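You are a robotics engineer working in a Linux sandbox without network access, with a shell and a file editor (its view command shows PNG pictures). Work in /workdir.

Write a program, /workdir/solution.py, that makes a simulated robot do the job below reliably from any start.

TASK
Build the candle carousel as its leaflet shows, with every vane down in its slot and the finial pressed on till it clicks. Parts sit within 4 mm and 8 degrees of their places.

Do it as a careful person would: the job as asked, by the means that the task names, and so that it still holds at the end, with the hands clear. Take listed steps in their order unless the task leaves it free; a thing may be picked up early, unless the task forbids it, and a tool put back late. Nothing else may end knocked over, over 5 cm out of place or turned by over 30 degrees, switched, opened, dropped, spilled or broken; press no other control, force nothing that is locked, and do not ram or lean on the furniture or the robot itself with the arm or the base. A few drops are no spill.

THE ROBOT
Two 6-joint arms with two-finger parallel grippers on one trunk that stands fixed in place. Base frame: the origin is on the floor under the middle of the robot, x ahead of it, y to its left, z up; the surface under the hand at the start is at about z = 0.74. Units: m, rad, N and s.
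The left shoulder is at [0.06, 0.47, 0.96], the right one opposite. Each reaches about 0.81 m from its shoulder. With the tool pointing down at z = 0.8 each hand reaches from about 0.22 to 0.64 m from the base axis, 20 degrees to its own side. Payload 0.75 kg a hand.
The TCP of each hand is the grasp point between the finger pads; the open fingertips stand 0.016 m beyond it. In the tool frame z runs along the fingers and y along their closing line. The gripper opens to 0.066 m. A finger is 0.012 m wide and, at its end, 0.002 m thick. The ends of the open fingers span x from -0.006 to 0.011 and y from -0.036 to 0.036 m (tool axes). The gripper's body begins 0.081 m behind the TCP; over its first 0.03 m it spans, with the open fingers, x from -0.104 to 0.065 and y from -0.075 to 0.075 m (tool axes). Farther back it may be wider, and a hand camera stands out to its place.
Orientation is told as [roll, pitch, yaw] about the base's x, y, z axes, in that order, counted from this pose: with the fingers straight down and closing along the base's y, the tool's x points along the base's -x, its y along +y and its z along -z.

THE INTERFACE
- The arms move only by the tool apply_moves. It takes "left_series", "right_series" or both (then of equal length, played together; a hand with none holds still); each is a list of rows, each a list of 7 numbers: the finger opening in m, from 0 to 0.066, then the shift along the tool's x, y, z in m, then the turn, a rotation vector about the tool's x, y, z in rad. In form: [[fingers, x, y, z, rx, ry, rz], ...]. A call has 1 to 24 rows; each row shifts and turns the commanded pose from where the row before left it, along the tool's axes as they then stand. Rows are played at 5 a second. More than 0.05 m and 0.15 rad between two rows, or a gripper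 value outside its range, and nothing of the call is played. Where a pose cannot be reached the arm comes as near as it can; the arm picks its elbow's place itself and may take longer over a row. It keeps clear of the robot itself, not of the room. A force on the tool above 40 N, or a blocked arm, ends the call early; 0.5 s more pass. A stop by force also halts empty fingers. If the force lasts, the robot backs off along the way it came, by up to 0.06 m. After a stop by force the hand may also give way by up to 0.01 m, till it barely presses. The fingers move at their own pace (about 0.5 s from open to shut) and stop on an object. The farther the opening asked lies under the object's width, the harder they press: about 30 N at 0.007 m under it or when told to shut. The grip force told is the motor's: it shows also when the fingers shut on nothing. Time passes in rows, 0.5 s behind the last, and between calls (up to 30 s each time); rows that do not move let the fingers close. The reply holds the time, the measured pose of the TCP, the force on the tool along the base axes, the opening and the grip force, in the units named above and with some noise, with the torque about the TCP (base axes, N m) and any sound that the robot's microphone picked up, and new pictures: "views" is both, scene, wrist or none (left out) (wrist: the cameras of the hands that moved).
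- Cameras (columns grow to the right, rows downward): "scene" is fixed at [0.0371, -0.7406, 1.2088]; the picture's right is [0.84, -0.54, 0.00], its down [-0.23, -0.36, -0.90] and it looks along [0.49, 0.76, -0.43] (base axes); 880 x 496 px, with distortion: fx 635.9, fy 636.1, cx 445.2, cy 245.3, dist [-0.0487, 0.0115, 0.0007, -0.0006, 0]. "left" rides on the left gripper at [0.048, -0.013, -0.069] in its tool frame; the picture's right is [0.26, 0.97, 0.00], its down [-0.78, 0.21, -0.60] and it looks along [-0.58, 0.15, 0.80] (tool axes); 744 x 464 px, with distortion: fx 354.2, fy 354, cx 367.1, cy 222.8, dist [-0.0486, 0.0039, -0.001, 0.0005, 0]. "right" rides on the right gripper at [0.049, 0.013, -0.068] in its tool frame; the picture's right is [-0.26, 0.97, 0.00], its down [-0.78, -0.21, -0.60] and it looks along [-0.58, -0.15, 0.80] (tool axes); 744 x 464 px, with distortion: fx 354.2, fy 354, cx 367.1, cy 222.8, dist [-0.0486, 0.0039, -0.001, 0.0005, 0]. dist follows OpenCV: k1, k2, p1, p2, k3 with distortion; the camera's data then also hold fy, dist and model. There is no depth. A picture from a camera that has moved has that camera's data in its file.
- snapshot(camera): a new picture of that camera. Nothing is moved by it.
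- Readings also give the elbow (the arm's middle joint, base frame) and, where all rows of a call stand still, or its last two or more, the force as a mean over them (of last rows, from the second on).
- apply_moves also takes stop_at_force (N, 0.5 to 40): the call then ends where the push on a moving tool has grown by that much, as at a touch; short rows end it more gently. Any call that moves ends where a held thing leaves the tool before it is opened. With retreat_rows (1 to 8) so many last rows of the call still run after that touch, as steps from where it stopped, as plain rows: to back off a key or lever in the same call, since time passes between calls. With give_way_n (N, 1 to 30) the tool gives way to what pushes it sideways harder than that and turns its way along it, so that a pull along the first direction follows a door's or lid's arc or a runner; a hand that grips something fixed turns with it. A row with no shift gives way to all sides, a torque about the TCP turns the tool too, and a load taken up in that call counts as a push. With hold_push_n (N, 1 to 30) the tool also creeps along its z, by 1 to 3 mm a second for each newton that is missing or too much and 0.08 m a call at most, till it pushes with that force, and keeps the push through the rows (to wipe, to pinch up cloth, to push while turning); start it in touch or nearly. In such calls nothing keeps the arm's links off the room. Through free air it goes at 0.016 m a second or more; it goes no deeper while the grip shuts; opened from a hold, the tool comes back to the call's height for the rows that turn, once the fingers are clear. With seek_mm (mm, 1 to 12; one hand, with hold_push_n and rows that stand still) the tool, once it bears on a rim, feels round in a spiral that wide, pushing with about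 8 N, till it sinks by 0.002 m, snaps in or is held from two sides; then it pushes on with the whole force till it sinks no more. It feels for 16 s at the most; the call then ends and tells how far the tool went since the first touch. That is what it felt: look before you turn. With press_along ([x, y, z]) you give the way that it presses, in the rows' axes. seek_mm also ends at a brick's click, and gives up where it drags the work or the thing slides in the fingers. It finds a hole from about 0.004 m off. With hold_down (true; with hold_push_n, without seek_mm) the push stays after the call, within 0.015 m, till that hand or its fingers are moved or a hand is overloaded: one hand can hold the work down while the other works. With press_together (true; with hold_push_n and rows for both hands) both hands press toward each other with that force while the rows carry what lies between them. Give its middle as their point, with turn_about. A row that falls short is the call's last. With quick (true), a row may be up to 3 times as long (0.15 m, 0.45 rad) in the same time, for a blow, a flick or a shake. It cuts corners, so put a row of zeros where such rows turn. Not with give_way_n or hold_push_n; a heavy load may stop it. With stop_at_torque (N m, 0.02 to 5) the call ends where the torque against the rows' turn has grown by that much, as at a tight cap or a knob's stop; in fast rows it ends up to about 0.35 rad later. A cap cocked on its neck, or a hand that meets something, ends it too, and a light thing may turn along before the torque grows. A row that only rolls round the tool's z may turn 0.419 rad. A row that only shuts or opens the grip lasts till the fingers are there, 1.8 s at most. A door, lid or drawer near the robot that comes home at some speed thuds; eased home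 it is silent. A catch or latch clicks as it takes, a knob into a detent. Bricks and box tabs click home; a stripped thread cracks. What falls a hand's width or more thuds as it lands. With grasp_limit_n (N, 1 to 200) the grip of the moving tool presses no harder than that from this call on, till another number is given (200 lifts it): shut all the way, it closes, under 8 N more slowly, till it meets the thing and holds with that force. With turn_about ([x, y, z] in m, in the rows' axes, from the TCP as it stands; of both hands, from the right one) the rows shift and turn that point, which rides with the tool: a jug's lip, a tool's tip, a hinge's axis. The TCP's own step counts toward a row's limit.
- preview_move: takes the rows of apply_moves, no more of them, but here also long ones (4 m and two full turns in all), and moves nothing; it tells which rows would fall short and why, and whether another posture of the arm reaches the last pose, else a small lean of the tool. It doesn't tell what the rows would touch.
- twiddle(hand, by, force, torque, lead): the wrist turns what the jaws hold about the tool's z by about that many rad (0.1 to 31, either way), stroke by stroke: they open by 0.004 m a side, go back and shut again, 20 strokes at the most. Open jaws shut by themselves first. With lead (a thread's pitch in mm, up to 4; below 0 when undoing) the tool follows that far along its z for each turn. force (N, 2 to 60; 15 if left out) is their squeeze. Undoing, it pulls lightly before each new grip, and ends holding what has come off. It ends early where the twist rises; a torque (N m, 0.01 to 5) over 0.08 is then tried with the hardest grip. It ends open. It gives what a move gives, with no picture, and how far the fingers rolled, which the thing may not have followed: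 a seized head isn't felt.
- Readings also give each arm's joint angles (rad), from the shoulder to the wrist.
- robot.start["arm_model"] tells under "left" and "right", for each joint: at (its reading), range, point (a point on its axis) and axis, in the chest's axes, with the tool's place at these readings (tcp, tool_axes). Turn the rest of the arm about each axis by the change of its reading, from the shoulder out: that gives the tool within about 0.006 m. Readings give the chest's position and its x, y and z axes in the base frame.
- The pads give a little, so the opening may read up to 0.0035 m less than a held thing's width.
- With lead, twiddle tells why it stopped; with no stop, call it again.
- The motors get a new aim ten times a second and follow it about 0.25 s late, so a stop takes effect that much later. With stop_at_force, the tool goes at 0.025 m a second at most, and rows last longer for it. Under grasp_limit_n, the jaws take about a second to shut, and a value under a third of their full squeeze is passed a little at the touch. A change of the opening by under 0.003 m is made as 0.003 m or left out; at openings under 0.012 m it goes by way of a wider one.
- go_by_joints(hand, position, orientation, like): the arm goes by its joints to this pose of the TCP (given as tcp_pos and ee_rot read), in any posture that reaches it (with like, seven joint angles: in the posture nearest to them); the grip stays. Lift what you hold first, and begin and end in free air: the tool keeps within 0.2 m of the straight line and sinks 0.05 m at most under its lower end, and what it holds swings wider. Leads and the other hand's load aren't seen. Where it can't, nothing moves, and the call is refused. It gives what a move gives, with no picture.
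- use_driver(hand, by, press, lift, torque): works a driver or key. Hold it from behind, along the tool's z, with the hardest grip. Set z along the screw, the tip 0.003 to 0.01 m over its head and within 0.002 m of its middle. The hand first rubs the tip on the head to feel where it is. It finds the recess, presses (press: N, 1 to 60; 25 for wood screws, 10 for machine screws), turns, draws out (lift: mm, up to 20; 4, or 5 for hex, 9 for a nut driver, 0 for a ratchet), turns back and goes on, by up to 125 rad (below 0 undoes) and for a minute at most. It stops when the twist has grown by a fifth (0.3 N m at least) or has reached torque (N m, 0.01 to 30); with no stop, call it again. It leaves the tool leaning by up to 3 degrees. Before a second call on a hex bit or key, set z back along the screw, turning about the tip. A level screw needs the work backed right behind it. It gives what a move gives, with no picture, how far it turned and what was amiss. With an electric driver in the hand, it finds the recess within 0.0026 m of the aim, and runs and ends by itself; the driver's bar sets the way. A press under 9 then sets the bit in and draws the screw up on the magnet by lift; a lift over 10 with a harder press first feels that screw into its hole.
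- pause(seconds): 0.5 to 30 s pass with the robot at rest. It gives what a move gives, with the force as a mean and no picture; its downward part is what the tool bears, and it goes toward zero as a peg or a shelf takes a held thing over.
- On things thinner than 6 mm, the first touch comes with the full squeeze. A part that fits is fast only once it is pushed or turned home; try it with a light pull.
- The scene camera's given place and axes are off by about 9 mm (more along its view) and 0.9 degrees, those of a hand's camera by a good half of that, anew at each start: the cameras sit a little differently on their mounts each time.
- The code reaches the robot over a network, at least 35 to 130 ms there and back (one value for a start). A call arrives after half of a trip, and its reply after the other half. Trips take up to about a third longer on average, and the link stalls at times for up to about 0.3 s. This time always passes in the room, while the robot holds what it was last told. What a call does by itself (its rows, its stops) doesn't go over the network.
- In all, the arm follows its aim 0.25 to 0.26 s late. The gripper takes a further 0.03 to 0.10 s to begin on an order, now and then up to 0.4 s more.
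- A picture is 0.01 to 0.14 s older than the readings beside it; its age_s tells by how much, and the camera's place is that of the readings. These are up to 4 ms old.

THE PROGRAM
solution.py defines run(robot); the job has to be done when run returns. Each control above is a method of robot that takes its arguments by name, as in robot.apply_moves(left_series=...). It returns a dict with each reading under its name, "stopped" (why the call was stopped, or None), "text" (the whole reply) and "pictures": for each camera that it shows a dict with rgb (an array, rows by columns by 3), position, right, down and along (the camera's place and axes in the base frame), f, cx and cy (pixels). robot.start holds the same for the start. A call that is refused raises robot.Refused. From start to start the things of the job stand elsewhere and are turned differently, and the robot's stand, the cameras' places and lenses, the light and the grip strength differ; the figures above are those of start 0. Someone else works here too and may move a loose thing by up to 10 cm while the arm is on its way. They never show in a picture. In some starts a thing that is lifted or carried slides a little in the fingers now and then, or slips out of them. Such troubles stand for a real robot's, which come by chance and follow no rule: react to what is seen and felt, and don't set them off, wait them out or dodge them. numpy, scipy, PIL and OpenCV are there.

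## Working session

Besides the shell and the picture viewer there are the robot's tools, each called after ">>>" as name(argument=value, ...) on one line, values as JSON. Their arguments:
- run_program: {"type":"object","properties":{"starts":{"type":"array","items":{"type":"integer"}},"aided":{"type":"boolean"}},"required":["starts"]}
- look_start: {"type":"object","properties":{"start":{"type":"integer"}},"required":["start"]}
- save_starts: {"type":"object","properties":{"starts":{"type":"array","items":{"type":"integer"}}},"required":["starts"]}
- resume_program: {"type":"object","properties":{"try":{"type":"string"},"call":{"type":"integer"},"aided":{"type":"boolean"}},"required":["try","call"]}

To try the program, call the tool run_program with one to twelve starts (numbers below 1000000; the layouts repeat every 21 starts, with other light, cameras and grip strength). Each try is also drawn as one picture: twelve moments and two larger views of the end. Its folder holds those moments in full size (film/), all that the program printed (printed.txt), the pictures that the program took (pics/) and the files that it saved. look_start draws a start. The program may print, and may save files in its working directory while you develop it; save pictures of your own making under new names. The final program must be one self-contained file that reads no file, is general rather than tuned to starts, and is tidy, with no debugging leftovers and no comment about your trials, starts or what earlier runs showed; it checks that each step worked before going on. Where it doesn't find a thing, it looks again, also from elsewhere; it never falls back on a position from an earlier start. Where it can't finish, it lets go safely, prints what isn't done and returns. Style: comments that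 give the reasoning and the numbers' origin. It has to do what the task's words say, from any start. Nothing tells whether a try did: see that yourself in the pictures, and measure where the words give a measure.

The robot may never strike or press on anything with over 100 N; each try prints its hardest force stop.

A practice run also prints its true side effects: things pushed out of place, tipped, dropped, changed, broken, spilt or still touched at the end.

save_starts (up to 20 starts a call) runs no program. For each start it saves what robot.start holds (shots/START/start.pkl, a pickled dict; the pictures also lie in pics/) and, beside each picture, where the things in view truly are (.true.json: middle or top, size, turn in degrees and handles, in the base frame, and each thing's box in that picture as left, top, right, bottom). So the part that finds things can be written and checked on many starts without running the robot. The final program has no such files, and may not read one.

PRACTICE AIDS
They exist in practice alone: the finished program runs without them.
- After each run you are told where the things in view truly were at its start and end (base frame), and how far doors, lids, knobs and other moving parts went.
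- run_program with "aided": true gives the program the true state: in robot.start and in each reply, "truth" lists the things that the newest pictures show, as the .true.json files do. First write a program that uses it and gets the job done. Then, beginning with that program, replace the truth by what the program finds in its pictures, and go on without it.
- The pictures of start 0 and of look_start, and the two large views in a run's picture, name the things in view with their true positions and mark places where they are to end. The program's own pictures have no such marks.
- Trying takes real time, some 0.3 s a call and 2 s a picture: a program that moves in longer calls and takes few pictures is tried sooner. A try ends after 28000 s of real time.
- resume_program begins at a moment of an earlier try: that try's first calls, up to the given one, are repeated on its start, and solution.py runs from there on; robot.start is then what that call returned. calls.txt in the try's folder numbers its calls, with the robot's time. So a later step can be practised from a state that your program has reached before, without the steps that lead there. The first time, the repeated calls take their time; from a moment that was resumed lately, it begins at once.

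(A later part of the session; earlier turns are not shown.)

```bash
cd /workdir && cat src/50_fit.py src/55_find.py
```

```text
# ---------------------------------------------------------------------------------------------
# Fitting known shapes to the edges in pictures
# ---------------------------------------------------------------------------------------------

class Body:
    """A shape and its pose: in the room, or in the tool frame of the hand that holds it."""

    def __init__(self, shape, T, hand=None, kind=None):
        self.shape, self.T, self.hand, self.kind = shape, T, hand, kind
        self.match = self.merit = self.points = 0.

    @property
    def middle(self):
        return apply(self.T, self.shape.middle)

    def pose(self, stances):
        return self.T if self.hand is None else stances[self.hand].T @ self.T


def sample(image, uv):
    """Bilinear values of an image at any array of pixel positions."""
    flat = uv.reshape(-1, 2).astype(np.float32)
    rows = np.concatenate([flat, np.zeros((-len(flat) % 1024 or 1024 * (not len(flat)), 2), np.float32)])
    values = cv2.remap(image, rows.reshape(-1, 1024, 2), None, cv2.INTER_LINEAR, borderMode=cv2.BORDER_REPLICATE)
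    return values.reshape((-1,) + image.shape[2:])[:len(flat)].reshape(uv.shape[:-1] + image.shape[2:])


def unhidden(P, eye, placed):
    """Which points the eye sees past the placed shapes, given as (shape, pose, margin)."""
    seen = np.ones(len(P), bool)
    if len(P):
        rays = P - eye
        towards = unit(rays.mean(0))
        cone, depth = angle_between(rays, towards).max(), norm(rays).max()
        for shape, T, margin in placed:
            middle = apply(T, shape.middle) - eye
            radius = shape.radius + max(margin, 0)
            if norm(middle) > radius and (norm(middle) - radius > depth or
                                          angle_between(middle, towards) > cone + np.arcsin(radius / norm(middle))):
                continue
            back = inv(T)
            seen[seen] = ~shape.hides(apply(back, P[seen]), apply(back, eye), margin)
    return seen


class Outline:
    """The edges of a placed shape that a view shows, as points with their normals in the picture."""

    def __init__(self, view, camera, shape, T, screens=(), spacing=3.):
        eye = camera[:3, 3]
        P, along, out, colour, border = shape.outline(apply(inv(T), eye))
        to_camera = inv(camera) @ T
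        C = apply(to_camera, P)
        uv = view.pixels(C)
        run = view.pixels(apply(to_camera, P + .1 * MM * along)) - uv
        normal = unit(run[:, ::-1] * [1, -1])
        normal *= np.sign(((view.pixels(apply(to_camera, P + .1 * MM * out)) - uv) * normal).sum(1) + 1e-12)[:, None]
        # Points lie about 1.5 mm apart on the shape; thin them out to the spacing in pixels.
        share = np.minimum(15 * norm(run) / spacing, 1) * view.contains(uv, 4) * (C[:, 2] > .01)
        keep = np.nonzero(np.diff(np.floor(np.cumsum(np.r_[.5, share]))) > 0)[0]
        keep = keep[unhidden(apply(T, P[keep]), eye, [(shape, T, -.12 * MM)])]
        self.in_picture = len(keep)
        keep = keep[unhidden(apply(T, P[keep]), eye, screens)]
        self.P, self.uv, self.normal = P[keep], uv[keep], normal[keep]
        self.colour, self.border = colour[keep].astype(int), border[keep]

    def search(self, view, reach):
        """The three most likely edges across each point, within so many pixels."""
        s = np.arange(-2 * reach - 4, 2 * reach + 5) / 2
        line = self.uv[:, None] + s[:, None] * self.normal[:, None]
        side = self.normal[:, None, ::-1] * [1, -1]
        profile = np.mean([sample(view.smooth, line + k * side) for k in (-1, 0, 1)], 0)
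        slope = norm(profile[:, 4:-2] - profile[:, 2:-4])
        before, peak, after = slope[:, :-2], slope[:, 1:-1], slope[:, 2:]
        weight = ((peak >= before) & (peak > after)) * np.maximum(peak - 2.5, 0) / (peak + 10)
        place = s[4:-4] + .25 * (after - before) / np.maximum(2 * peak - before - after, 1e-3)
        # A border has the shape's colour on its inner side, and mostly another one outside.
        alike = likeness(profile, self.colour[:, None])
        inside, outside = alike[:, :-8], alike[:, 8:]
        weight *= np.where(self.border[:, None], (.15 + .85 * inside) * (1 - .5 * outside),
                           .05 + .45 * np.maximum(inside, outside))
        best = np.argsort(-weight, 1)[:, :3]
        self.offsets, self.weights = np.take_along_axis(place, best, 1), np.take_along_axis(weight, best, 1)


def fit(views, spreads, scenery=(), reach=6, anchor=None, fixed=()):
    """Move bodies onto their edges in the views.

    `spreads` tells for each body how far off it may be, along and about its own axes (or
    their covariance). Bodies in
    `fixed` only help to place the cameras, those in `scenery` only hide things. The arms are
    allowed the calibration's rest, except for the stance `anchor`: the result then holds for
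    that arm as it stands. Each body gets `points`, the number of border points looked for,
    `match`, the share of them found, `merit`, which also counts inner edges, and `covariance`."""
    bodies = list(spreads) + list(fixed)
    stances = list(dict.fromkeys(v.stances[h] for v in views for h in [v.hand] + [b.hand for b in bodies] if h))
    slot = {item: slice(6 * k, 6 * k + 6) for k, item in enumerate(bodies + stances)}
    pairs = list(itertools.product(views, bodies))
    # Between the two arms more is left than between two stances of one.
    rests = [Calibration.REST * (1 if anchor is None else 0 if s is anchor else 1.5 if s.hand == anchor.hand else 5)
             for s in stances]
    # Blur and glare make a thing look a little fatter or thinner; that is one more unknown for each view.
    spread = np.concatenate([np.zeros(6 * len(bodies))] + rests + [np.full(len(pairs), .25)]) + 1e-7
    x, prior = np.zeros(len(spread)), np.diag(spread ** -2)
    for body, given in spreads.items():
        prior[slot[body], slot[body]] = np.linalg.inv(np.diag(given ** 2 + 1e-14) if given.ndim == 1 else given)

    def poses():
        moves = twist(x[:6 * len(slot)].reshape(-1, 6))
        return {item: item.T @ move for item, move in zip(slot, moves)}

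    def placed(view, body, T):
        if body.hand is None:
            return T.get(body, body.T)
        holder = view.stances[body.hand]
        return T.get(holder, holder.T) @ T.get(body, body.T)

    rounds = [(reach, (reach / 1.5, reach / 2, reach / 3))] * (reach > 4) + [(4, (2.5, 1.8, 1.3)), (2, (1., .8, .7, .7))]
    for reach, widths in rounds:
        T, outlines = poses(), []
        for view, body in pairs:
            screens = view.grippers() + [(b.shape, placed(view, b, T), .4 * MM)
                                             for b in dict.fromkeys(bodies + list(scenery)) if b is not body]
            outline = Outline(view, T[view.stances[view.hand]] @ view.eyes[view.hand], body.shape,
                              placed(view, body, T), screens)
            outline.search(view, reach)
            outlines.append(outline)
        for width in widths:
            T, H, g = poses(), prior, prior @ x
            for k, ((view, body), outline) in enumerate(zip(pairs, outlines), 6 * len(slot)):
                if not len(outline.P):
                    continue
                own = view.stances[view.hand]
                camera, at = T[own] @ view.eyes[view.hand], placed(view, body, T)
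                P = apply(at, outline.P)
                C = apply(inv(camera), P)
                moved = ((view.pixels(C) - outline.uv) * outline.normal).sum(1) + x[k] * outline.border
                miss = moved[:, None] - outline.offsets
                likely = outline.weights * np.exp(-.5 * (miss / width) ** 2)
                outline.found = (outline.weights * (abs(miss) < 1.2)).max(1)
                share = likely / (likely.sum(1, keepdims=True) + .06)
                weight = share.sum(1)
                miss = (share * miss).sum(1) / np.maximum(weight, 1e-9)
                pull = np.stack([((view.pixels(C + 1e-6 * e) - view.pixels(C)) * outline.normal).sum(1)
                                 for e in np.eye(3)], 1) * 1e6 @ camera[:3, :3].T
                J = np.zeros((len(P), len(x)))
                J[:, k] = outline.border
                movers = [(body, at, 1), (own, T[own], -1)]
                if body.hand:
                    movers.append((view.stances[body.hand], T[view.stances[body.hand]], 1))
                for item, F, sign in movers:
                    J[:, slot[item]] += sign * np.c_[pull @ F[:3, :3], cross(P - F[:3, 3], pull) @ F[:3, :3]]
                weighted = J.T * weight / width ** 2
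                H, g = H + weighted @ J, g + weighted @ miss
            x -= np.linalg.solve(H, g)
    T, covariance = poses(), np.linalg.inv(H)
    for body in bodies:
        found, border = np.hstack([np.zeros((2, 0))] + [[np.minimum(o.found / .22, 1), o.border]
                                                        for (_, b), o in zip(pairs, outlines) if b is body and len(o.P)])
        body.points, body.match = border.sum(), found @ border / max(border.sum(), 1)
        body.merit = body.match + .15 * np.log(1 + found.sum())
        body.covariance = covariance[slot[body], slot[body]]
    for body in spreads:
        body.T = T[body]
    return T, outlines
# ---------------------------------------------------------------------------------------------
# Finding things: colours of several views meet in a volume, shapes are searched for in it, and
# the edges in the pictures decide
# ---------------------------------------------------------------------------------------------

TABLE = .74
DICE = np.random.default_rng(0)


class Kind:
    """A sort of thing. It is the same after 1 / `fold` of a turn about its z axis (0: after any
    turn); `likes` are the moves that colours alone may not tell apart."""

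    def __init__(self, name, shape, count, fold, likes=(), fixed=False):
        self.name, self.shape, self.count, self.fold, self.fixed = name, shape, count, fold, fixed
        self.likes, self.turns = [np.eye(4), *likes], turn(2, np.linspace(0, 2 * np.pi, fold or 48, False))
        # Probes want a colour just inside the shape, and not 6 mm outside. White is the table's too.
        colours, areas = np.unique(shape.skin[shape.skin[:, 6] != WHITE, 6], return_counts=True)
        rows = []
        for colour, share in zip(colours, areas ** .5 / (areas ** .5).sum()):
            skin = shape.skin[shape.skin[:, 6] == colour]
            for depth, worth, count in ((-1 * MM, 1, 48), (6 * MM, -.7, 32)):
                P = skin[:, :3] + depth * skin[:, 3:6]
                P = P[shape.distance(P) > depth - 1 * MM]
                P = P[spread_out(P, int(count * share) + 4)]
                rows.append(np.c_[P, np.full((len(P), 2), (colour, worth * share / len(P)))])
        rows = np.vstack(rows)
        self.probes, self.colours, self.worths = rows[:, :3], rows[:, 3].astype(int), rows[:, 4]

    def spread(self, distance):
        """The spread of a pose whose points may all be off by about that distance."""
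        squares = ((self.shape.corners - self.shape.middle) ** 2).mean(0)
        turns = np.minimum(distance / np.sqrt(squares.sum() - squares), .3)
        return np.r_[distance, distance, distance, turns * ((.02, .02, 1) if self.fixed else 1)]


class Volume:
    """How well each cell of a box in the room agrees with each colour in the views."""

    STEP = 3 * MM

    def __init__(self, views, low, high):
        self.low, self.size = np.array(low), np.ceil((np.array(high) - low) / self.STEP).astype(int)
        self.agree = np.zeros((BLUE, *self.size), np.uint8)
        charts = [self.chart(view) for view in views]
        for layer in range(1, self.size[0] - 1, 8):
            cells = np.stack(grid(np.arange(layer, min(layer + 8, self.size[0] - 1)),
                                  *[np.arange(1, n - 1) for n in self.size[1:]]), -1)
            votes = np.zeros((len(cells), len(COLOURS)), np.int16)
            for view, chart in zip(views, charts):
                uv = view.project(self.low + self.STEP * cells)
                i = np.nonzero(view.contains(uv))[0]
                votes[i] += chart[(uv[i, 1] / 2 + .25).astype(int), (uv[i, 0] / 2 + .25).astype(int)]
                # Where mat or table show through in most views, there is nothing.
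                alive = votes @ np.where(np.isin(COLOURS, (BLUE, WHITE)), 1, -1) < 1.8 * 255
                cells, votes = cells[alive], votes[alive]
            # Another thing's colour tells less against a cell than mat or table: it may only hide it.
            against = (votes @ np.where(np.isin(COLOURS, (BLUE, WHITE)), 2, 1))[:, None] - votes + 1.5 * 255
            self.agree[(slice(None), *cells.T)] = (255. * votes / (votes + against)).T[:BLUE]
        # No part of the kit but the base makes a patch that is 8 cm wide.
        for colour in (RED, ORANGE, GREEN, CREAM, BRASS):
            patch = ndimage.grey_dilation(ndimage.grey_opening(self.agree[colour, :, :, :10].max(2), 27), 5)
            self.agree[colour] -= np.minimum(self.agree[colour], patch[..., None])

    @staticmethod
    def chart(view):
        """The chance of each colour at half the picture's size; none where a gripper is."""
        chart = COLOUR_TABLE[colour_index(view.smooth)]
        chart = cv2.resize(chart, None, fx=.5, fy=.5, interpolation=cv2.INTER_AREA)
        rows, columns = (np.arange(n // 8) * 8 + 3.5 for n in view.size[::-1])
        eye = view.T[:3, 3]
        free = unhidden(eye + .6 * view.rays(np.stack(grid(rows, columns)[::-1], -1)), eye, view.grippers())
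        free = ndimage.binary_erosion(free.reshape(len(rows), -1), border_value=1)
        return chart * cv2.resize(free.astype(np.uint8), chart.shape[1::-1], interpolation=cv2.INTER_NEAREST)[..., None]

    def cells(self, P):
        index = np.clip(((P - self.low) / self.STEP + .5).astype(int), 0, self.size - 1)
        return tuple(np.moveaxis(index, -1, 0))

    def explain(self, body):
        """Clear the cells that a found thing accounts for, and those that it screens from above."""
        P = apply(body.T, body.shape.corners)
        low, high = self.cells(P.min(0) - 12 * MM), self.cells(P.max(0) + 6 * MM)
        cells = np.stack(grid(*[np.arange(a, b + 1) for a, b in zip(low, high)]), -1)
        P, back = self.low + self.STEP * cells, inv(body.T)
        cells = cells[np.minimum(*[body.shape.distance(apply(back, P + h * EZ)) for h in (0, 5 * MM)]) < 4 * MM]
        for colour in np.unique(body.shape.skin[:, 6]).astype(int):
            self.agree[(colour, *cells.T)] //= 4

    def score(self, kind, T):
        P = apply(T, kind.probes)
        # Things rest on the table, or on something low.
        afloat = np.maximum(P[:, kind.worths > 0, 2].min(1) - TABLE - .03, 0)
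        return self.agree[(kind.colours, *self.cells(P))] @ kind.worths / 255 - 15 * afloat

    def climb(self, kind, T, steps, stride):
        """Improve each of the poses by random steps; gives them with their scores, best first."""
        T, value, middle = T.copy(), self.score(kind, T), shift(kind.shape.middle)
        scale = kind.spread(stride)
        for _ in range(steps):
            move = DICE.normal(size=(len(T), 6)) * (DICE.random((len(T), 6)) < .5) * scale
            new = T @ middle @ twist(move) @ inv(middle)
            gained = self.score(kind, new)
            T[gained >= value], value = new[gained >= value], np.maximum(gained, value)
        return T[np.argsort(-value)], np.sort(value)[::-1]

    def seeds(self, kind):
        """Random poses that put a probe on a cell of its colour; large patches get few of them."""
        pairs = [np.zeros((0, 6))]
        for colour in np.unique(kind.colours):
            hot = self.low + self.STEP * np.argwhere(self.agree[colour, :, :, :24] > 90)
            if len(hot):
                _, place, crowd = np.unique((hot[:, :2] // .04) @ [1, 1000], return_inverse=True, return_counts=True)
                chance, n = 1 / (crowd[place] + 150), 16000 // len(set(kind.colours))
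                probes = kind.probes[(kind.colours == colour) & (kind.worths > 0)]
                pairs.append(np.c_[DICE.choice(hot, n, p=chance / chance.sum()), DICE.choice(probes, n)])
        pairs = np.vstack(pairs)
        R = turn(2, DICE.uniform(-np.pi, np.pi, len(pairs)))
        if len(pairs) and not kind.fixed:
            R[::3, :3, :3], R[1::3, :3, :3] = (Rotation.random(len(R[k::3]), DICE).as_matrix() for k in (0, 1))
        return shift(pairs[:, :3]) @ R @ shift(-pairs[:, 3:])

    def propose(self, kind, count, avoid):
        """For so many places, the poses in which the kind's probes meet their colours best."""
        T = self.seeds(kind)
        if not len(T):
            return []
        for steps, stride, each, most in ((0, 0, 14, 900), (14, 5 * MM, 5, 300), (25, 3 * MM, 2, 90), (40, 1.5 * MM, 1, 60)):
            T, value = self.climb(kind, T, steps, stride)
            middles = apply(T, kind.shape.middle[None])[:, 0]
            place = (middles[:, :2] // max(.025, kind.shape.radius / 2)) @ [1, 1000]
            order = np.argsort(place, kind='stable')
            keep = np.sort(order[np.arange(len(T)) - np.searchsorted(place[order], place[order]) < each])[:most]
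            T, value, middles = T[keep], value[keep], middles[keep]
        places, taken = [], list(avoid)
        for best in T[value > .12]:
            body = Body(kind.shape, best)
            if len(places) < count and all(overlap(body, other, 7 * MM) < .4 for other in taken):
                taken.append(body)
                likes = [self.climb(kind, np.array([best @ like] * 6), 25, 1.5 * MM) for like in kind.likes]
                likes.sort(key=lambda like: -like[1][0])
                places.append([poses[0] for poses, values in likes[:4] if values[0] > .7 * likes[0][1][0]])
        return places


def best_views(views, point, count):
    """The nearest views that show a point past the grippers."""
    def shows(view):
        return (view.contains(view.project(point), 15)
                and unhidden(point[None], view.T[:3, 3], view.grippers())[0])

    return list(itertools.islice(filter(shows, sorted(views, key=lambda v: norm(v.T[:3, 3] - point))), count))


def refine(views, kind, poses, scenery, off=4 * MM):
    """The body, started from each of the poses in turn, that the edges bear out best."""
    near = best_views(views, apply(poses[0], kind.shape.middle), 6)

    def settled(T):
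        body = Body(kind.shape, T, kind=kind)
        for _ in range(3 * (len(near) > 1)):
            before = body.match
            fit(near, {body: kind.spread(off)}, scenery, reach=8)
            if body.match < max(.3, before + .04):
                break
        if apply(body.T, kind.shape.corners)[:, 2].min() < TABLE - 6 * MM:
            body.match, body.merit = body.match / 2, body.merit / 2
        return body

    best = max(map(settled, poses), key=lambda body: body.merit)
    if .45 < best.match < .85:
        best = max([best] + [settled(best.T @ like) for like in kind.likes[1:]], key=lambda body: body.merit)
    return best


def overlap(a, b, margin=1.5 * MM):
    """The share of a's surface that lies in b, or within the margin of it."""
    if norm(a.middle - b.middle) > a.shape.radius + b.shape.radius:
        return 0.
    return (b.shape.distance(apply(inv(b.T) @ a.T, a.shape.skin[::5, :3])) < margin).mean()


def find(volume, views, kind, count, known):
    """Up to `count` things of a kind that are not among the known ones, the clearest first."""
    found, tried = [], []
    for needed in (.8, .7, .66, .58):
        if len(found) < count:
            settled = [b for b in known if b.kind is kind] + [b for b in tried if not .35 < b.match < .7]
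            new = [refine(views, kind, poses, known + found) for poses in volume.propose(kind, count - len(found) + 1, settled)]
            tried += new
        for body in sorted(tried, key=lambda body: -body.match):
            if body.match > needed and len(found) < count and all(overlap(body, b) < .35 for b in known + found):
                found.append(body)
                volume.explain(body)
    return found
```

```bash
cd /workdir && cat dev/mv.py && sed -n 1,110p runs/012_start2/log.txt | cut -c1-200
```

```text
from tools import *
np.set_printoptions(precision=1,linewidth=220)
M=pickle.load(open(f'runs/{sys.argv[1]}/moves.pkl','rb'));a,b=int(sys.argv[2]),int(sys.argv[3])
f=lambda x:' '.join('%5.1f'%v for v in x*1e3)
for m in M:
    if a<=m['n']<=b:
        print(m['n'],m['h'][0],'%2d'%len(m['path']),'want',f(np.clip(m['path'][-1]-m['q0'],-.099,.099)),'| err',f(m['q']-m['path'][-1]),'| lead',f(m['aims'][-1]-m['q']),'| rest',f(m['aim']-m['q']))
print(m['q'],gravity_levers(m['h'],m['q']))
  42  112 resume; tcp diff [array([ 0.2, -0.1,  0.1]), array([-0.1, -0.1, -0.1])]
  42  112 checkpoint
  42  112  pick platter right [ 620.8 -327.2  747.3] up [ 0. -0.  1.] w 6.0 cost 0.0 tilt 30 skew 0 at [ 0.4  0.4 99.1]
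  43  113    fingers r 14.0->14.0 0.0
  46  118    fit r 1 platter 0.98/92 [-1.   0.  -0.   0.1  0.2  0. ]
  48  121    fit r 2 platter 0.96/380 [ 0.5 -0.8 -0.4 -0.4 -0.5 -0.2] [-0.2  0.1 -0.1]
  49  124    straight r [ 0.6 -1.   2.5] F [2.8 0.2 0.7] o 14.0
  50  125    settle r 1 0.81 [0.6 0.4 0.1]
  51  127    fingers r 0.0->4.8 32.6
  52  130    straight r [-0.5  0.2 -2.1] F [-2.4 -0.2 -3.5] o 4.8
  53  130    fit r 1 platter 0.77/210 [ 0.2 -0.2  0.7 -0.   0.2 -0.1]
  53  130  mount platter right [ 0.  0. 19.] tilt 30
  59  142    fit r 2 platter 0.95/595 d0.3 base 0.91/434 d1.0 rel [   1.     0.2   54.7    0.1    0.1 -120. ] [1.6 0.3 1. ]
  60  145    straight r [ 0.6 -0.3 -1.9] F [ 2.1  2.8 -2.2] o 4.8
  66  153    settle r 6 0.85 [-0.3  0.8  0.7]
  68  153    fit r 2 platter 0.96/609 d0.1 base 0.92/577 d0.4 rel [  -0.1    1.4   45.9   -0.1    0.7 -120.6] [1.5 0.1 1.1]
  69  156    sink 9.9 [-1.1 -1.8 -8.3] F [-6.8 -7.7 -4.2]
  71  156    fit r 2 platter 0.97/615 d1.0 base 0.92/658 d0.5 rel [  -0.2   -0.1   37.5   -0.1    0.4 -120.7] [1.7 0.3 0.7]
  72  160    straight r [ 0.6 -0.   1.8] F [-3.6 -3.7 -3.5] o 4.8
  73  161    sink 2.8 [ 0.2  0.7 -0. ] F [4.8 6.4 1.5]
  74  163    sink 5.8 [ 0.3  0.5 -0. ] F [2.1 0.8 1.3]
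  75  166    sink 9.8 [-0.2  0.6 -0. ] F [-4.  -5.5  0. ]
  77  166    fit r 2 platter 0.96/597 d1.8 base 0.88/751 d0.2 rel [   0.1   -0.    19.8   -0.8   -0.2 -120. ] [1.4 0.6 0.4]
  78  167    fingers r 14.0->13.8 0.1
  79  170    straight r [ 0.  -0.7 -1.6] F [6.4 7.5 0.3] o 13.8
  81  170    fit r 2 platter 0.95/701 d0.3 base 0.89/738 d0.4 rel [   0.1    0.    19.6    0.1    0.  -120.1] [1.2 0.4 0.8]
  81  170  mounted platter [-0.1  0.1  0.6  0.   0.  -0.1] 0.95
  81  170 checkpoint
  81  170  pick tree right [ 597.7 -118.7  746.6] up [-0. -0.  1.] w 26.0 cost 1.7 tilt 53 skew 0 at [-1.6  0.  17.7]
  84  182    fingers r 34.0->33.8 0.0
  87  190    fit r 1 tree 0.93/64 [ 0.9 -0.  -0.   0.2  0.   0.9]
  89  192    fit r 2 tree 0.89/212 [-0.3  0.5  0.5  0.1 -0.1  4.1] [-0.1 -0.1 -0.1]
  90  195    straight r [ 1.5 -0.2  3.6] F [-4.7 -1.4  1.1] o 33.8
  93  199    settle r 3 0.93 [-0.5 -0.6  0.2]
  94  201    fingers r 0.0->24.0 33.1
  95  204    straight r [ 0.3 -0.  -1.3] F [ 2.6  0.6 -2.2] o 24.0
  96  204    fit r 1 tree 0.89/127 [ 0.4  0.2  0.2 -0.6 -0.1  0.3]
  96  204  mount tree right [-18.   31.2   5. ] tilt 51
 101  214    fit r 2 tree 0.89/246 d0.4 platter 0.89/566 d1.0 rel [-18.3  33.7  28.8   0.3   0.5 -97.6] [-1.3 -1.2 -0.6]
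 102  216    straight r [0.3 0.3 2.2] F [-14.   -8.4   0.1] o 24.0
 108  225    settle r 6 0.62 [0.7 0.2 2. ]
 110  225    fit r 2 tree 0.88/242 d0.0 platter 0.85/560 d0.3 rel [-19.4  31.8  20.4   0.   -0.  -97.8] [-1.4 -1.2 -0.5]
 111  228    sink 11.2 [ -2.   -2.2 -10.2] F [-8.4 -5.4 -0.2]
 113  228    fit r 2 tree 0.88/244 d0.2 platter 0.84/499 d0.7 rel [-17.8  31.1   9.8   0.2  -1.1 -96. ] [-1.1 -1.3 -0.9]
 114  230    straight r [0.7 0.3 0.2] F [13.5  9.  -2.8] o 24.0
 116  230    fit r 2 tree 0.81/217 d1.0 platter 0.65/488 d0.6 rel [-17.7  31.3   5.2   1.2   1.7 -98. ] [-1.3  0.1  0.1]
 117  232    fingers r 34.0->34.0 0.1
 118  235    straight r [ 0.4 -1.  -1.7] F [12.3  8.1 -3.2] o 34.0
 120  235    fit r 2 tree 0.94/254 d1.4 platter 0.84/502 d1.0 rel [-18.3  31.6   5.   -0.1  -0.1 -95.5] [-0.7 -0.7 -0.9]
 120  235  mounted tree [-0.4 -0.3  0.  -0.  -0.1  2. ] 0.94
 120  235 checkpoint
 120  235  pick tree right [658.7 -68.7 738.2] up [-0. -0.  1.] w 26.0 cost 1.2 tilt 45 skew 0 at [-1.4  0.  17.9]
 122  244    fingers r 34.0->34.0 0.1
 124  249    fit r 1 tree 0.94/87 [-1.5  0.7  1.3  0.2  0.2 -3.9]
 126  252    fit r 2 tree 0.94/236 [ 1.1 -0.2 -0.5 -0.  -0.2  4.9] [-0.2 -0.2  0.2]
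 127  254    straight r [-1.   0.6  0.1] F [-12.4  -7.4  -0.3] o 34.0
 130  259    settle r 3 1.17 [-0.9  0.4  0.6]
 131  260    fingers r 0.0->24.4 32.8
 132  263    straight r [-1.5  0.9 -2.3] F [-7.1 -5.  -0.8] o 24.4
 133  263    fit r 1 tree 0.92/131 [ 0.9  1.3 -0.1  0.2 -0.   0.6]
 133  263  mount tree right [-18.  -31.2   5. ] tilt 45
 139  280    fit r 2 tree 0.94/233 d0.2 platter 0.92/595 d0.7 rel [-19.2 -32.6  29.6   0.1   0.7 127.6] [0.8 1.9 1.1]
 140  282    straight r [-0.8  2.   2.6] F [ 0.8 -1.1 -1.1] o 24.4
 146  290    settle r 6 1.14 [-0.1  1.2  1. ]
 148  290    fit r 2 tree 0.96/247 d0.1 platter 0.90/567 d0.7 rel [-20.4 -32.3  19.    1.    1.4 127.7] [0.5 2.3 0.8]
 154  299    settle r 6 0.76 [0.7 0.3 1.4]
 156  299    fit r 2 tree 0.95/247 d0.1 platter 0.90/569 d0.4 rel [-19.3 -30.8  19.9   0.1   0.3 128.5] [0.7 2.1 1. ]
 157  302    sink 10.7 [ -3.   -2.2 -11. ] F [ -6.7 -12.8  -0.7]
 159  302    fit r 2 tree 0.90/259 d0.1 platter 0.88/535 d0.4 rel [-18.  -31.1   8.5  -1.4   0.3 124.5] [0.9 2.4 0.7]
 160  304    straight r [ 0.3 -0.2  0.8] F [ 7.8 14.2 -2.1] o 24.4
 162  304    fit r 2 tree 0.91/247 d0.1 platter 0.68/526 d0.5 rel [-18.3 -30.6   5.5   1.2   1.9 126.8] [-0.4  3.4 -0.2]
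 163  306    fingers r 34.0->34.2 0.0
 164  308    straight r [ 0.5 -0.8  1. ] F [-0.2 -1.9 -1.3] o 34.2
 166  308    fit r 2 tree 0.92/291 d1.2 platter 0.71/645 d0.8 rel [-18.4 -30.5   5.4  -0.6   0.8 124.6] [1.9 2.1 1.9]
 166  308  mounted tree [ 0.8 -0.   0.4  0.4  0.7 -2.9] 0.92
 166  308 checkpoint
 166  308  pick tree right [ 658.7 -150.4  738.6] up [-0.  0.  1.] w 26.0 cost 0.2 tilt 45 skew 0 at [ 0.7  0.  15.8]
 169  318    fingers r 34.0->34.2 0.1
 171  324    fit r 1 tree 0.89/86 [-0.   1.8  1.2  0.4 -0.1  2.4]
 173  326    fit r 2 tree 0.92/234 [-0.2 -1.7 -0.8 -0.4  0.1 -3. ] [-0.2 -0.2  0.2]
 174  329    straight r [-1.1 -0.7 -2.3] F [-8.2 -5.5  0.3] o 34.2
 176  332    settle r 2 0.63 [ 0.1 -0.6 -0.1]
 177  333    fingers r 0.0->24.6 32.8
 178  336    straight r [ 0.3  0.5 -0.1] F [ 2.1  2.5 -1.6] o 24.6
 179  336    fit r 1 tree 0.92/146 [-0.2 -0.2  0.4 -0.5 -0.1  0.1]
 179  336  mount tree right [36.  0.  5.] tilt 44
 185  353    fit r 2 tree 0.85/249 d0.6 platter 0.86/518 d0.5 rel [ 37.4   1.3  27.1   1.2  -0.2 -89.2] [ 1.8 -1.   0.6]
 186  355    straight r [-1.3 -0.9 -1.3] F [ 1.1 -0.3 -2. ] o 24.4
 189  360    settle r 3 0.43 [ 0.1 -0.3  0.3]
 191  360    fit r 2 tree 0.87/250 d0.2 platter 0.82/512 d0.3 rel [ 35.4   0.3  18.8  -0.4   0.2 -89.6] [ 1.7 -1.1  1.1]
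 192  362    sink 9.6 [-1.7 -0.6 -7.3] F [-2.  -0.5 -1.2]
 194  362    fit r 2 tree 0.85/243 d0.1 platter 0.79/472 d0.4 rel [ 36.3  -0.1  11.4  -0.5  -0.3 -88.4] [ 1.9 -1.1  1. ]
 195  365    straight r [0.1 0.6 0.8] F [ 0.5  0.9 -1.1] o 24.4
 197  365    fit r 2 tree 0.82/239 d0.3 platter 0.78/445 d1.1 rel [ 35.8  -2.7   5.8   1.1  -1.3 -93.9] [ 1.8 -1.1  0.5]
 198  366    fingers r 34.0->34.4 0.1
 199  369    straight r [-1.1 -0.3 -0.7] F [-4.3 -1.9 -1.5] o 34.4
 201  369    fit r 2 tree 0.91/292 d3.1 platter 0.83/523 d0.6 rel [ 35.7  -4.4   5.7  -0.1  -0.2 -91.6] [ 1.5 -1.   0.7]
 201  369  mounted tree [ 4.4 -0.3  0.7  0.1 -0.1 -1.6] 0.91
 201  369 checkpoint
 201  369  pick post right [ 379.4 -140.   748.2] up [ 0. -0.  1.] w 15.0 cost 0.1 tilt 38 skew 0 at [-0.6  0.  59.2]
 204  381    fingers r 23.0->22.4 0.0
 207  389    fit r 1 post 0.73/126 [-0.1 -0.5 -1.4 -0.1 -0.1 -4.3]
 208  392    straight r [ 0.5 -0.9 -0.6] F [ 5.9 10.3 -2.5] o 22.4
 210  394    settle r 2 0.88 [ 0.4 -0.7 -0.4]
 211  396    fingers r 0.0->13.6 32.8
 212  399    straight r [ 0.9 -0.8  0.6] F [ 3.4  4.1 -1.6] o 13.6
 213  399    fit r 1 post 0.66/112 [-0.2 -0.1  0.3 -0.4 -0.1 -0.1]
 213  399  mount post right [ -0. -82.  16.] tilt 37
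 219  415    fit r 2 post 0.81/250 d0.2 base 0.84/360 d1.2 rel [ -0.1 -82.8  44.1  -0.2   0.4 112.6] [-1.7 -1.4  0.4]
 220  417    straight r [-0.1 -1.  -1.3] F [-14.1  -7.3  -2.1] o 13.6
```

```bash
cd /workdir && head -c 2500 runs/012_start2/calls.txt; ls runs/012_start2 | grep -v '^m_' | head -40; cat dev/t2.py dev/why.py dev/scene.py
```

```text
1 5.5 s apply_moves
2 8.4 s apply_moves
3 8.5 s snapshot
4 8.5 s snapshot
5 14.1 s apply_moves
6 16.8 s apply_moves
7 16.9 s snapshot
8 17.0 s snapshot
9 22.4 s apply_moves
10 27.8 s apply_moves
11 27.8 s snapshot
12 27.9 s snapshot
13 33.3 s apply_moves
14 38.9 s apply_moves
15 42.8 s apply_moves
16 42.9 s snapshot
17 42.9 s snapshot
18 48.4 s apply_moves
19 52.7 s apply_moves
20 52.8 s snapshot
21 52.9 s snapshot
22 58.3 s apply_moves
23 63.6 s apply_moves
24 67.4 s apply_moves
25 67.4 s snapshot
26 67.5 s snapshot
27 73.0 s apply_moves
28 78.4 s apply_moves
29 83.8 s apply_moves
30 84.6 s apply_moves
31 84.6 s snapshot
32 84.7 s snapshot
33 90.1 s apply_moves
34 94.5 s apply_moves
35 94.5 s snapshot
36 94.6 s snapshot
37 100.1 s apply_moves
38 104.1 s apply_moves
39 104.1 s snapshot
40 104.2 s snapshot
41 109.6 s apply_moves
42 111.5 s apply_moves
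43 113.1 s apply_moves
44 113.8 s go_by_joints
45 117.8 s apply_moves
46 117.9 s snapshot
47 120.9 s apply_moves
48 121.0 s snapshot
49 124.1 s apply_moves
50 125.4 s apply_moves
51 126.6 s apply_moves
52 129.8 s apply_moves
53 129.8 s snapshot
54 134.5 s apply_moves
55 135.4 s go_by_joints
56 140.8 s apply_moves
57 142.3 s apply_moves
58 142.4 s snapshot
59 142.4 s snapshot
60 144.6 s apply_moves
61 146.0 s apply_moves
62 147.3 s apply_moves
63 148.7 s apply_moves
64 150.1 s apply_moves
65 151.4 s apply_moves
66 152.8 s apply_moves
67 152.8 s snapshot
68 152.9 s snapshot
69 155.7 s apply_moves
70 155.7 s snapshot
71 155.8 s snapshot
72 159.5 s apply_moves
73 161.1 s apply_moves
74 163.1 s apply_moves
75 165.6 s apply_moves
76 165.7 s snapshot
77 165.8 s snapshot
78 167.1 s apply_moves
79 169.9 s apply_moves
80 169.9 s snapshot
81 170.0 s snapshot
82 179.8 s apply_moves
83 181.1 s apply_moves
84 182.3 s apply_moves
85 187.8 s apply_moves
86 190.2 s apply_moves
87 190.2 s snapshot
88 192.4 s apply_moves
89 192.5 s snapshot
90 195.3 s apply_moves
91 196.7 s apply_moves
92 198.1 s apply_moves
93 199.4 s apply_moves
94 200.6 s apply_moves
95 203.6 s apply_moves
96 203.7 s snapshot
97 207.3 s apply_moves
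98 212.8 s apply_moves
99 214.0 s apply_moves
100 214.1 s snapshot
101 214.1 s snapshot
102 216.5 s apply_moves
103 217.8 s apply_moves
104 219.2 s apply_moves
105 220.6 s apply_moves
106 221.9 s apply_moves
107 223.3 s apply_moves
108 224.7 s apply_moves
109 224.7 s snapshot
110 224.8 s snapshot
111 227.8 s apply_moves
112 227.9 s snapshot
113 228.0 s snapshot
114 230.1 s apply_moves
115 230.2 s snapshot
116 230.2calls.txt
ck_0042.pkl
ck_0081.pkl
ck_0120.pkl
ck_0166.pkl
ck_0201.pkl
ck_0253.pkl
ck_0299.pkl
ck_0358.pkl
ck_0392.pkl
ck_0428.pkl
ck_0479.pkl
ck_0513.pkl
ck_0547.pkl
film
film.png
log.txt
moves.pkl
pics
printed.txt
solution.py
import time
from why import *
def seats(base,py=0,hy=30):
    base=pose(turn(2,wrap(heading(base[:3,0]),np.pi)),base[:3,3]);at=lambda T,p:T@shift(np.array(p)*MM)
    pl=at(base,(0,0,19))@turn(2,py*DEG);hub=at(base,(0,0,176))@turn(2,hy*DEG);sl=hub@SLOT_PLACES;sl[:,:3,3]=apply(hub,SLOT_PLACES[:,:3,3]*MM)
    return [('platter',[pl],23),('tree',[at(pl,p) for p in TREE_PLACES],10),('post',[at(base,p) for p in POST_PLACES],16),('beam',[at(base,(0,0,141))],43),
      ('taper',[at(base,p) for p in CUP_PLACES],12),('hub',[hub],8),('vane',sl[::2],13),('vane',sl[1::2],13),('finial',[at(hub,(0,0,22))],8)]
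if __name__=='__main__':
  for s in map(int,sys.argv[1:]):
    cal,V,tr,B=load(s);S,D=surroundings(V,cal.cloud,B[0]);done=[];line='%d:'%s;arms={h:Arm(h,cal) for h in HANDS};t0=time.time()
    for name,ST,depth in seats(B[0].T):
        ST=list(ST);kind=KINDS[name];line+=' | '+name[:4]
        while ST:
            t=time.time();parts=[b for b in B if b.kind is kind and b not in done]
            if not parts: line+=' none';break
            ST.sort(key=lambda T:-T[0,3]);seat=ST.pop(0);p=parts[0]
            for lvl in (0,1,2):
                bs=[b for b in B+S+D*(lvl<2) if b is not p]
                so=Solids((b.shape,b.T) for b in bs);r=Route(arms,kind,so,[seat],depth*MM)
                src={h:r.picks(h,p,lvl>0) for h in HANDS}
                c,h,chain,T=r.plan(src)
                if h: break
            ns,ne=[len(x) for x in src.values()],[len(r.ends(h)) for h in HANDS] if c>=NEVER else ''
            line+=' %s%d%s:%.1f'%(h[0],len(chain),' sd'[lvl].strip(),c)+('(%.0fs)'%(time.time()-t) if time.time()-t>4 else '') if h else ' FAIL%s%s'%(ns,ne)
            if not h:
                if not any(ns): print('pick',p.T[:3,3],p.T[2,:3],*[why(bs,x,kind,r.grips,[p.T],LIFT)[:110] for x in arms.values()])
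                if not any(ne): print('place',(seat-B[0].T)[:3,3]*1e3,*[why(bs,x,kind,r.grips,[seat],r.rise)[:110] for x in arms.values()])
            p.T=seat;done.append(p)
    print(line,'t%.0f'%(time.time()-t0),flush=True)
from scene import *
from collections import Counter
def why(bodies,arm,kind,grips,poses,rise):
    hand=arm.hand;T=((np.reshape(poses,(-1,1,4,4))@kind.turns).reshape(-1,4,4)@grips.G[:,None]);each=np.repeat(np.arange(len(grips)),T.shape[1]);T=T.reshape(-1,4,4)
    steps=[(0,0),(0,1),(1,0),(.5,0),(0,.5)];Q=np.array([inverse(hand,shift(u*rise*EZ)@T@shift(-b*BACK_OFF*EZ)) for b,u in steps])
    ok=np.nonzero((awkwardness(arm,Q).max(0)<NEVER)&(T[:,2,2]<.5))[0];G=np.full((len(ok),len(bodies),5),ROOMY)
    for j,b in enumerate(bodies):
        so=Solids([(b.shape,b.T)])
        for q,(bk,u) in zip(Q,steps):
            for k,(sh,TT,m) in enumerate(arm_parts(hand,q[ok],(grips.width if u else grips.opening)[each[ok]])):
                if len(ok): G[:,j,k]=np.minimum(G[:,j,k],so.gap(sh,TT,ROOMY+m)-m)
    o='   %s %s ik %d:'%(hand,kind.name,len(ok))
    for i in np.argsort(-G.min((1,2)))[:4]:
        j,k=np.unravel_index(G[i].argmin(),G[i].shape);b=bodies[j]
        o+=' [%.1f %s-%s w%.0f tilt%.0f]'%(G[i,j,k]*1e3,'FFPUA'[k],b.kind.name if b.kind else 'S%d'%sum(x.kind is None for x in bodies[:j]),grips.width[each[ok[i]]]*1e3,np.arccos(-T[ok[i],2,2])/DEG)
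    return o
from tools import *
def load(s):
    cal,V,tr=loadcal(f'008_start{s}');B=[]
    for n,T,m in pickle.load(open(f'/workdir/runs/008_start{s}/found.pkl','rb')):
        if n=='taper' and T[2,2]<0: T=T@KINDS[n].likes[1]@shift([0,0,.004])
        if m>.62 and not(n=='vane' and T[2,2]<-.95): B.append(Body(KINDS[n].shape,T,kind=KINDS[n]))
    return cal,V,tr,B
if __name__=='__main__':
    import time
    np.set_printoptions(precision=3)
    for s in range(12):
        cal,V,tr,B=load(s);t=time.time();T,h=find_mat(V,B[0]);b=find_boards(cal.cloud,T[2,3]-.008)
        print(s,(T-B[0].T)[:2,3],h,len(cal.cloud),'%.1f'%(time.time()-t))
        for x in b:
            P=apply(x.T,x.shape.corners)-B[0].T[:3,3];print('    ',x.T[:3,2],P.min(0),P.max(0))
```

```bash
cd /workdir && ./py dev/mv.py 012_start2 60 76; ./py dev/mv.py 012_start2 102 114;  ./py dev/mv.py 012_start2 140 157
```

```text
60 r  5 want   1.7   8.3  16.5  -2.6 -23.2   3.3 | err  -0.7   4.1  -2.2  -1.2   0.4  -1.1 | lead   3.1 -14.0   2.2  -1.8  -7.2   6.5 | rest   0.2 -36.0  -4.3   1.7  -4.2   1.2
61 r  2 want   0.0  -2.6   0.0   0.0   0.0  13.2 | err   0.3   1.3   5.0   0.3  -3.4  -1.1 | lead  -0.1 -55.2  -9.3   1.4  -0.8   6.7 | rest  -0.1 -33.6  -9.3   1.4  -0.8   1.3
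62 r  2 want   0.0  -3.8   0.0   0.0   0.0   0.0 | err  -0.3   0.2   0.2   1.9  -1.5  -1.9 | lead   0.2 -54.4  -9.5  -0.5   0.6   3.2 | rest   0.2 -32.6  -9.5  -0.5   0.6   3.2
63 r  2 want   0.0   0.0   0.0   0.0   0.0  -6.5 | err   0.0  -0.2  -3.8  -2.3   8.2   3.3 | lead   0.2 -32.5  -5.7   1.9  -7.6  -8.6 | rest   0.2 -32.5  -5.7   1.9  -7.6  -3.0
64 r  2 want   0.0   0.0   0.0   0.0   0.0   9.0 | err  -0.0  -0.0  -0.2   2.3  -0.0  -0.7 | lead   0.2 -32.4  -5.5  -0.5  -7.5   6.6 | rest   0.2 -32.4  -5.5  -0.5  -7.5   0.7
65 r  2 want   0.0   0.0   0.0   0.0   0.0  -8.6 | err  -0.0  -0.0   0.0  -2.2  -4.1   0.4 | lead   0.2 -32.4  -5.5   1.7  -3.4  -6.4 | rest   0.2 -32.4  -5.5   1.7  -3.4  -0.4
66 r  2 want   0.0   0.0   0.0   0.0   0.0   6.7 | err  -0.0  -0.3   1.8   4.1  -1.0  -3.6 | lead   0.2 -32.1  -7.3  -2.4  -2.4   9.6 | rest   0.2 -32.1  -7.3  -2.4  -2.4   3.6
69 r  8 want   0.0  15.0   0.0   0.0   0.0   0.0 | err  -0.5  -2.0  -0.9  -0.1   0.6  -0.0 | lead   0.7  -8.8  -6.4  -2.3  -3.1   3.6 | rest   0.7 -30.6  -6.4  -2.3  -3.1   3.6
72 r 13 want   1.1  19.4  28.9  -2.6 -47.4  -8.7 | err  -0.8  -0.2  -5.6   0.5   5.4  -7.3 | lead   3.4 -10.7   6.1  -3.3 -12.3   1.2 | rest   0.4 -32.5  -0.6   0.1  -9.2   7.6
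73 r  3 want   0.0   4.3   0.0   0.0   0.0   0.0 | err  -0.1  -4.5   1.3   0.0  -3.7   6.0 | lead   0.4  -6.4  -1.9   0.1  -5.5   1.6 | rest   0.4 -28.2  -1.9   0.1  -5.5   1.6
74 r  5 want   0.0   8.8   0.0   0.0   0.0   0.0 | err  -1.1  -8.6   0.3   3.9  -2.8  -3.9 | lead   1.5  -2.3  -2.2  -3.8  -2.7   5.5 | rest   1.5 -24.1  -2.2  -3.8  -2.7   5.5
75 r  8 want   0.0  14.9   0.0   0.0   0.0   0.0 | err  -0.2 -13.6  -2.2   3.2   0.4  -3.1 | lead   1.7   2.6  -0.0  -6.9  -3.1   8.7 | rest   1.7 -19.2  -0.0  -6.9  -3.1   8.7
[-0.2  0.6  1.8 -1.4  1.3 -0.3] [ 0.   0.8  0.3  0.1 -0.1 -0. ]
102 r  6 want   1.7  23.5  -8.7  14.8  -3.6 -13.2 | err   0.2  -3.2  -0.5  -1.2   0.5   1.0 | lead   5.0  -6.7  -9.5   8.8  -8.1  -7.3 | rest   0.8 -29.8  -4.1   5.4  -4.2  -1.5
103 r  2 want   0.0   3.2   0.0   0.0   0.0   0.0 | err   0.3  -2.5   0.2   0.1  -0.1   0.1 | lead   0.6  -6.7  -4.4   5.3  -4.0  -1.6 | rest   0.6 -30.1  -4.4   5.3  -4.0  -1.6
104 r  2 want   0.0   2.4   0.0   0.0   0.0  -4.6 | err   0.1  -2.2   2.0   3.1  -2.3  -2.3 | lead   0.5  -6.5  -6.3   2.2  -1.7  -4.2 | rest   0.5 -30.1  -6.3   2.2  -1.7   1.7
105 r  2 want   0.0   0.0   0.0  -3.7   0.0   6.9 | err  -0.4  -0.3   0.5  -1.5   0.6   5.1 | lead   0.9 -29.9  -6.8   2.3  -2.3   0.2 | rest   0.9 -29.9  -6.8   5.9  -2.3  -5.4
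106 r  2 want   0.0   0.0   0.0   3.5   0.0  -5.9 | err   0.3  -0.1   0.4   3.7  -2.4  -8.0 | lead   0.6 -29.8  -7.3   4.2   0.1   2.0 | rest   0.6 -29.8  -7.3   0.7   0.1   7.1
107 r  2 want   0.0   0.0   0.0  -3.9   0.0  12.5 | err   0.0  -0.1   0.8  -3.0  -1.0  -0.3 | lead   0.6 -29.7  -8.1   4.0   1.1   4.6 | rest   0.6 -29.7  -8.1   7.1   1.1  -0.0
108 r  2 want   0.0   0.0   0.0   3.9   0.0   0.0 | err  -0.4   0.4  -5.7  -3.9   5.0   1.9 | lead   1.0 -30.1  -2.4  11.0  -3.9  -2.0 | rest   1.0 -30.1  -2.4   8.3  -3.9  -2.0
111 r  9 want   0.0  16.7   0.0   0.0   0.0   0.0 | err  -1.2  -3.0   3.5   3.0  -0.6  -1.9 | lead   2.3  -5.3  -5.9   5.3  -3.3  -0.1 | rest   2.3 -29.2  -5.9   5.3  -3.3  -0.1
114 r  5 want   5.3 -14.4  54.2  34.4 -56.2 -40.1 | err  -0.7   0.5   1.5   9.7  -3.8  -6.9 | lead   5.8 -56.3  -0.7  -1.9  -3.7   1.9 | rest   1.7 -32.5  -6.0  -5.0   0.3   6.6
[-0.2  0.6  1.8 -1.4  1.3 -0.3] [ 0.   0.8  0.3  0.1 -0.1 -0. ]
140 r  6 want   0.3  24.7  -8.7 -13.4  -3.8  11.2 | err   0.4  -8.7   8.6   2.8 -12.3   3.0 | lead   3.0   2.1 -19.7 -10.9   6.8   6.4 | rest   3.0 -22.6 -14.4  -5.2   9.5  -0.4
141 r  2 want  -2.7   0.0   5.3   0.0   0.0   0.0 | err  -0.0  -0.3  13.6  -7.0   4.0   9.1 | lead  -1.6 -22.3 -14.1   1.8   5.5  -9.4 | rest   1.9 -22.3 -19.9   1.8   5.5  -9.4
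142 r  2 want   0.0  -4.4   0.0   0.0 -14.9   0.0 | err   0.1  -2.1  -2.1   8.7 -10.4 -10.2 | lead   1.8 -53.8 -17.8  -6.9   5.9   0.8 | rest   1.8 -28.6 -17.8  -6.9   8.1   0.8
143 r  2 want   0.0  -2.6  14.1 -17.3   0.0  13.1 | err   0.1  -3.3   4.9  -3.5   0.9  12.8 | lead   1.7 -52.1  -6.4  -5.2   7.2  -4.0 | rest   1.7 -27.1 -11.6   0.8   7.2 -10.5
144 r  2 want   0.0   0.0   0.0   0.0  -4.0  -3.9 | err   0.2   0.2   0.9   5.1  -8.2   3.9 | lead   1.5 -27.4 -12.6  -4.4   4.7  -8.0 | rest   1.5 -27.4 -12.6  -4.4   6.5  -2.0
145 r  2 want   0.0   0.0   0.0  -6.3   7.8   0.0 | err  -0.1  -0.2  -0.1   6.3  -7.7  -0.0 | lead   1.7 -27.1 -12.5 -14.2   7.8  -2.0 | rest   1.7 -27.1 -12.5  -8.6   6.5  -2.0
146 r  2 want   0.0   0.0   0.0  -5.7   7.8   0.0 | err  -0.2  -0.5  -0.6   2.4  -4.2  -2.0 | lead   1.8 -26.6 -11.9 -11.3   5.2  -0.0 | rest   1.8 -26.6 -11.9  -5.3   3.5  -0.0
149 r  2 want   0.0   0.0   0.0   0.0   7.4 -11.2 | err  -0.4  -0.1  -0.1  -3.8  -2.3   2.3 | lead   2.3 -26.5 -11.7  -1.5   4.2  -7.1 | rest   2.3 -26.5 -11.7  -1.5   2.0  -0.8
150 r  2 want   0.0   0.0   0.0   3.7   0.0  -9.4 | err   0.3   0.3  -0.0   8.1  -2.2  -5.7 | lead   2.0 -26.8 -11.7  -4.9   4.2   0.4 | rest   2.0 -26.8 -11.7 -11.2   4.2   7.0
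151 r  2 want  -2.4   0.0   0.0   0.0   0.0   0.0 | err   0.1  -0.3   2.1  -9.8   0.2  13.1 | lead  -1.8 -26.5 -13.8  -1.4   4.0  -6.1 | rest   1.7 -26.5 -13.8  -1.4   4.0  -6.1
152 r  2 want   0.0   0.0   0.0   8.7   0.0  -3.8 | err  -0.0   0.0  -0.0   5.3  -0.1   0.8 | lead   1.7 -26.5 -13.8  -3.1   4.1  -5.1 | rest   1.7 -26.5 -13.8  -8.9   4.1   1.0
153 r  2 want   0.0   0.0   0.0  -5.3   0.0   0.0 | err  -0.1  -0.1  -6.4   5.3   4.1  -4.0 | lead   1.8 -26.4  -7.4 -14.7  -0.1   5.0 | rest   1.8 -26.4  -7.4  -9.4  -0.1   5.0
154 r  2 want   0.0   0.0   0.0   0.0   0.0  -9.6 | err  -0.2   0.2  -0.4  -4.0  -0.6  -3.4 | lead   2.0 -26.6  -7.0  -5.4   0.5  -1.0 | rest   2.0 -26.6  -7.0  -5.4   0.5   5.1
157 r  9 want   0.0  16.2   0.0   0.0   0.0   0.0 | err   0.9  -2.8   3.9   6.6  -1.2  -0.3 | lead   1.1  -2.7 -10.9 -12.0   1.7   5.4 | rest   1.1 -27.3 -10.9 -12.0   1.7   5.4
[-0.2  0.6  1.8 -1.4  1.3 -0.3] [ 0.   0.8  0.3  0.1 -0.1 -0. ]
```

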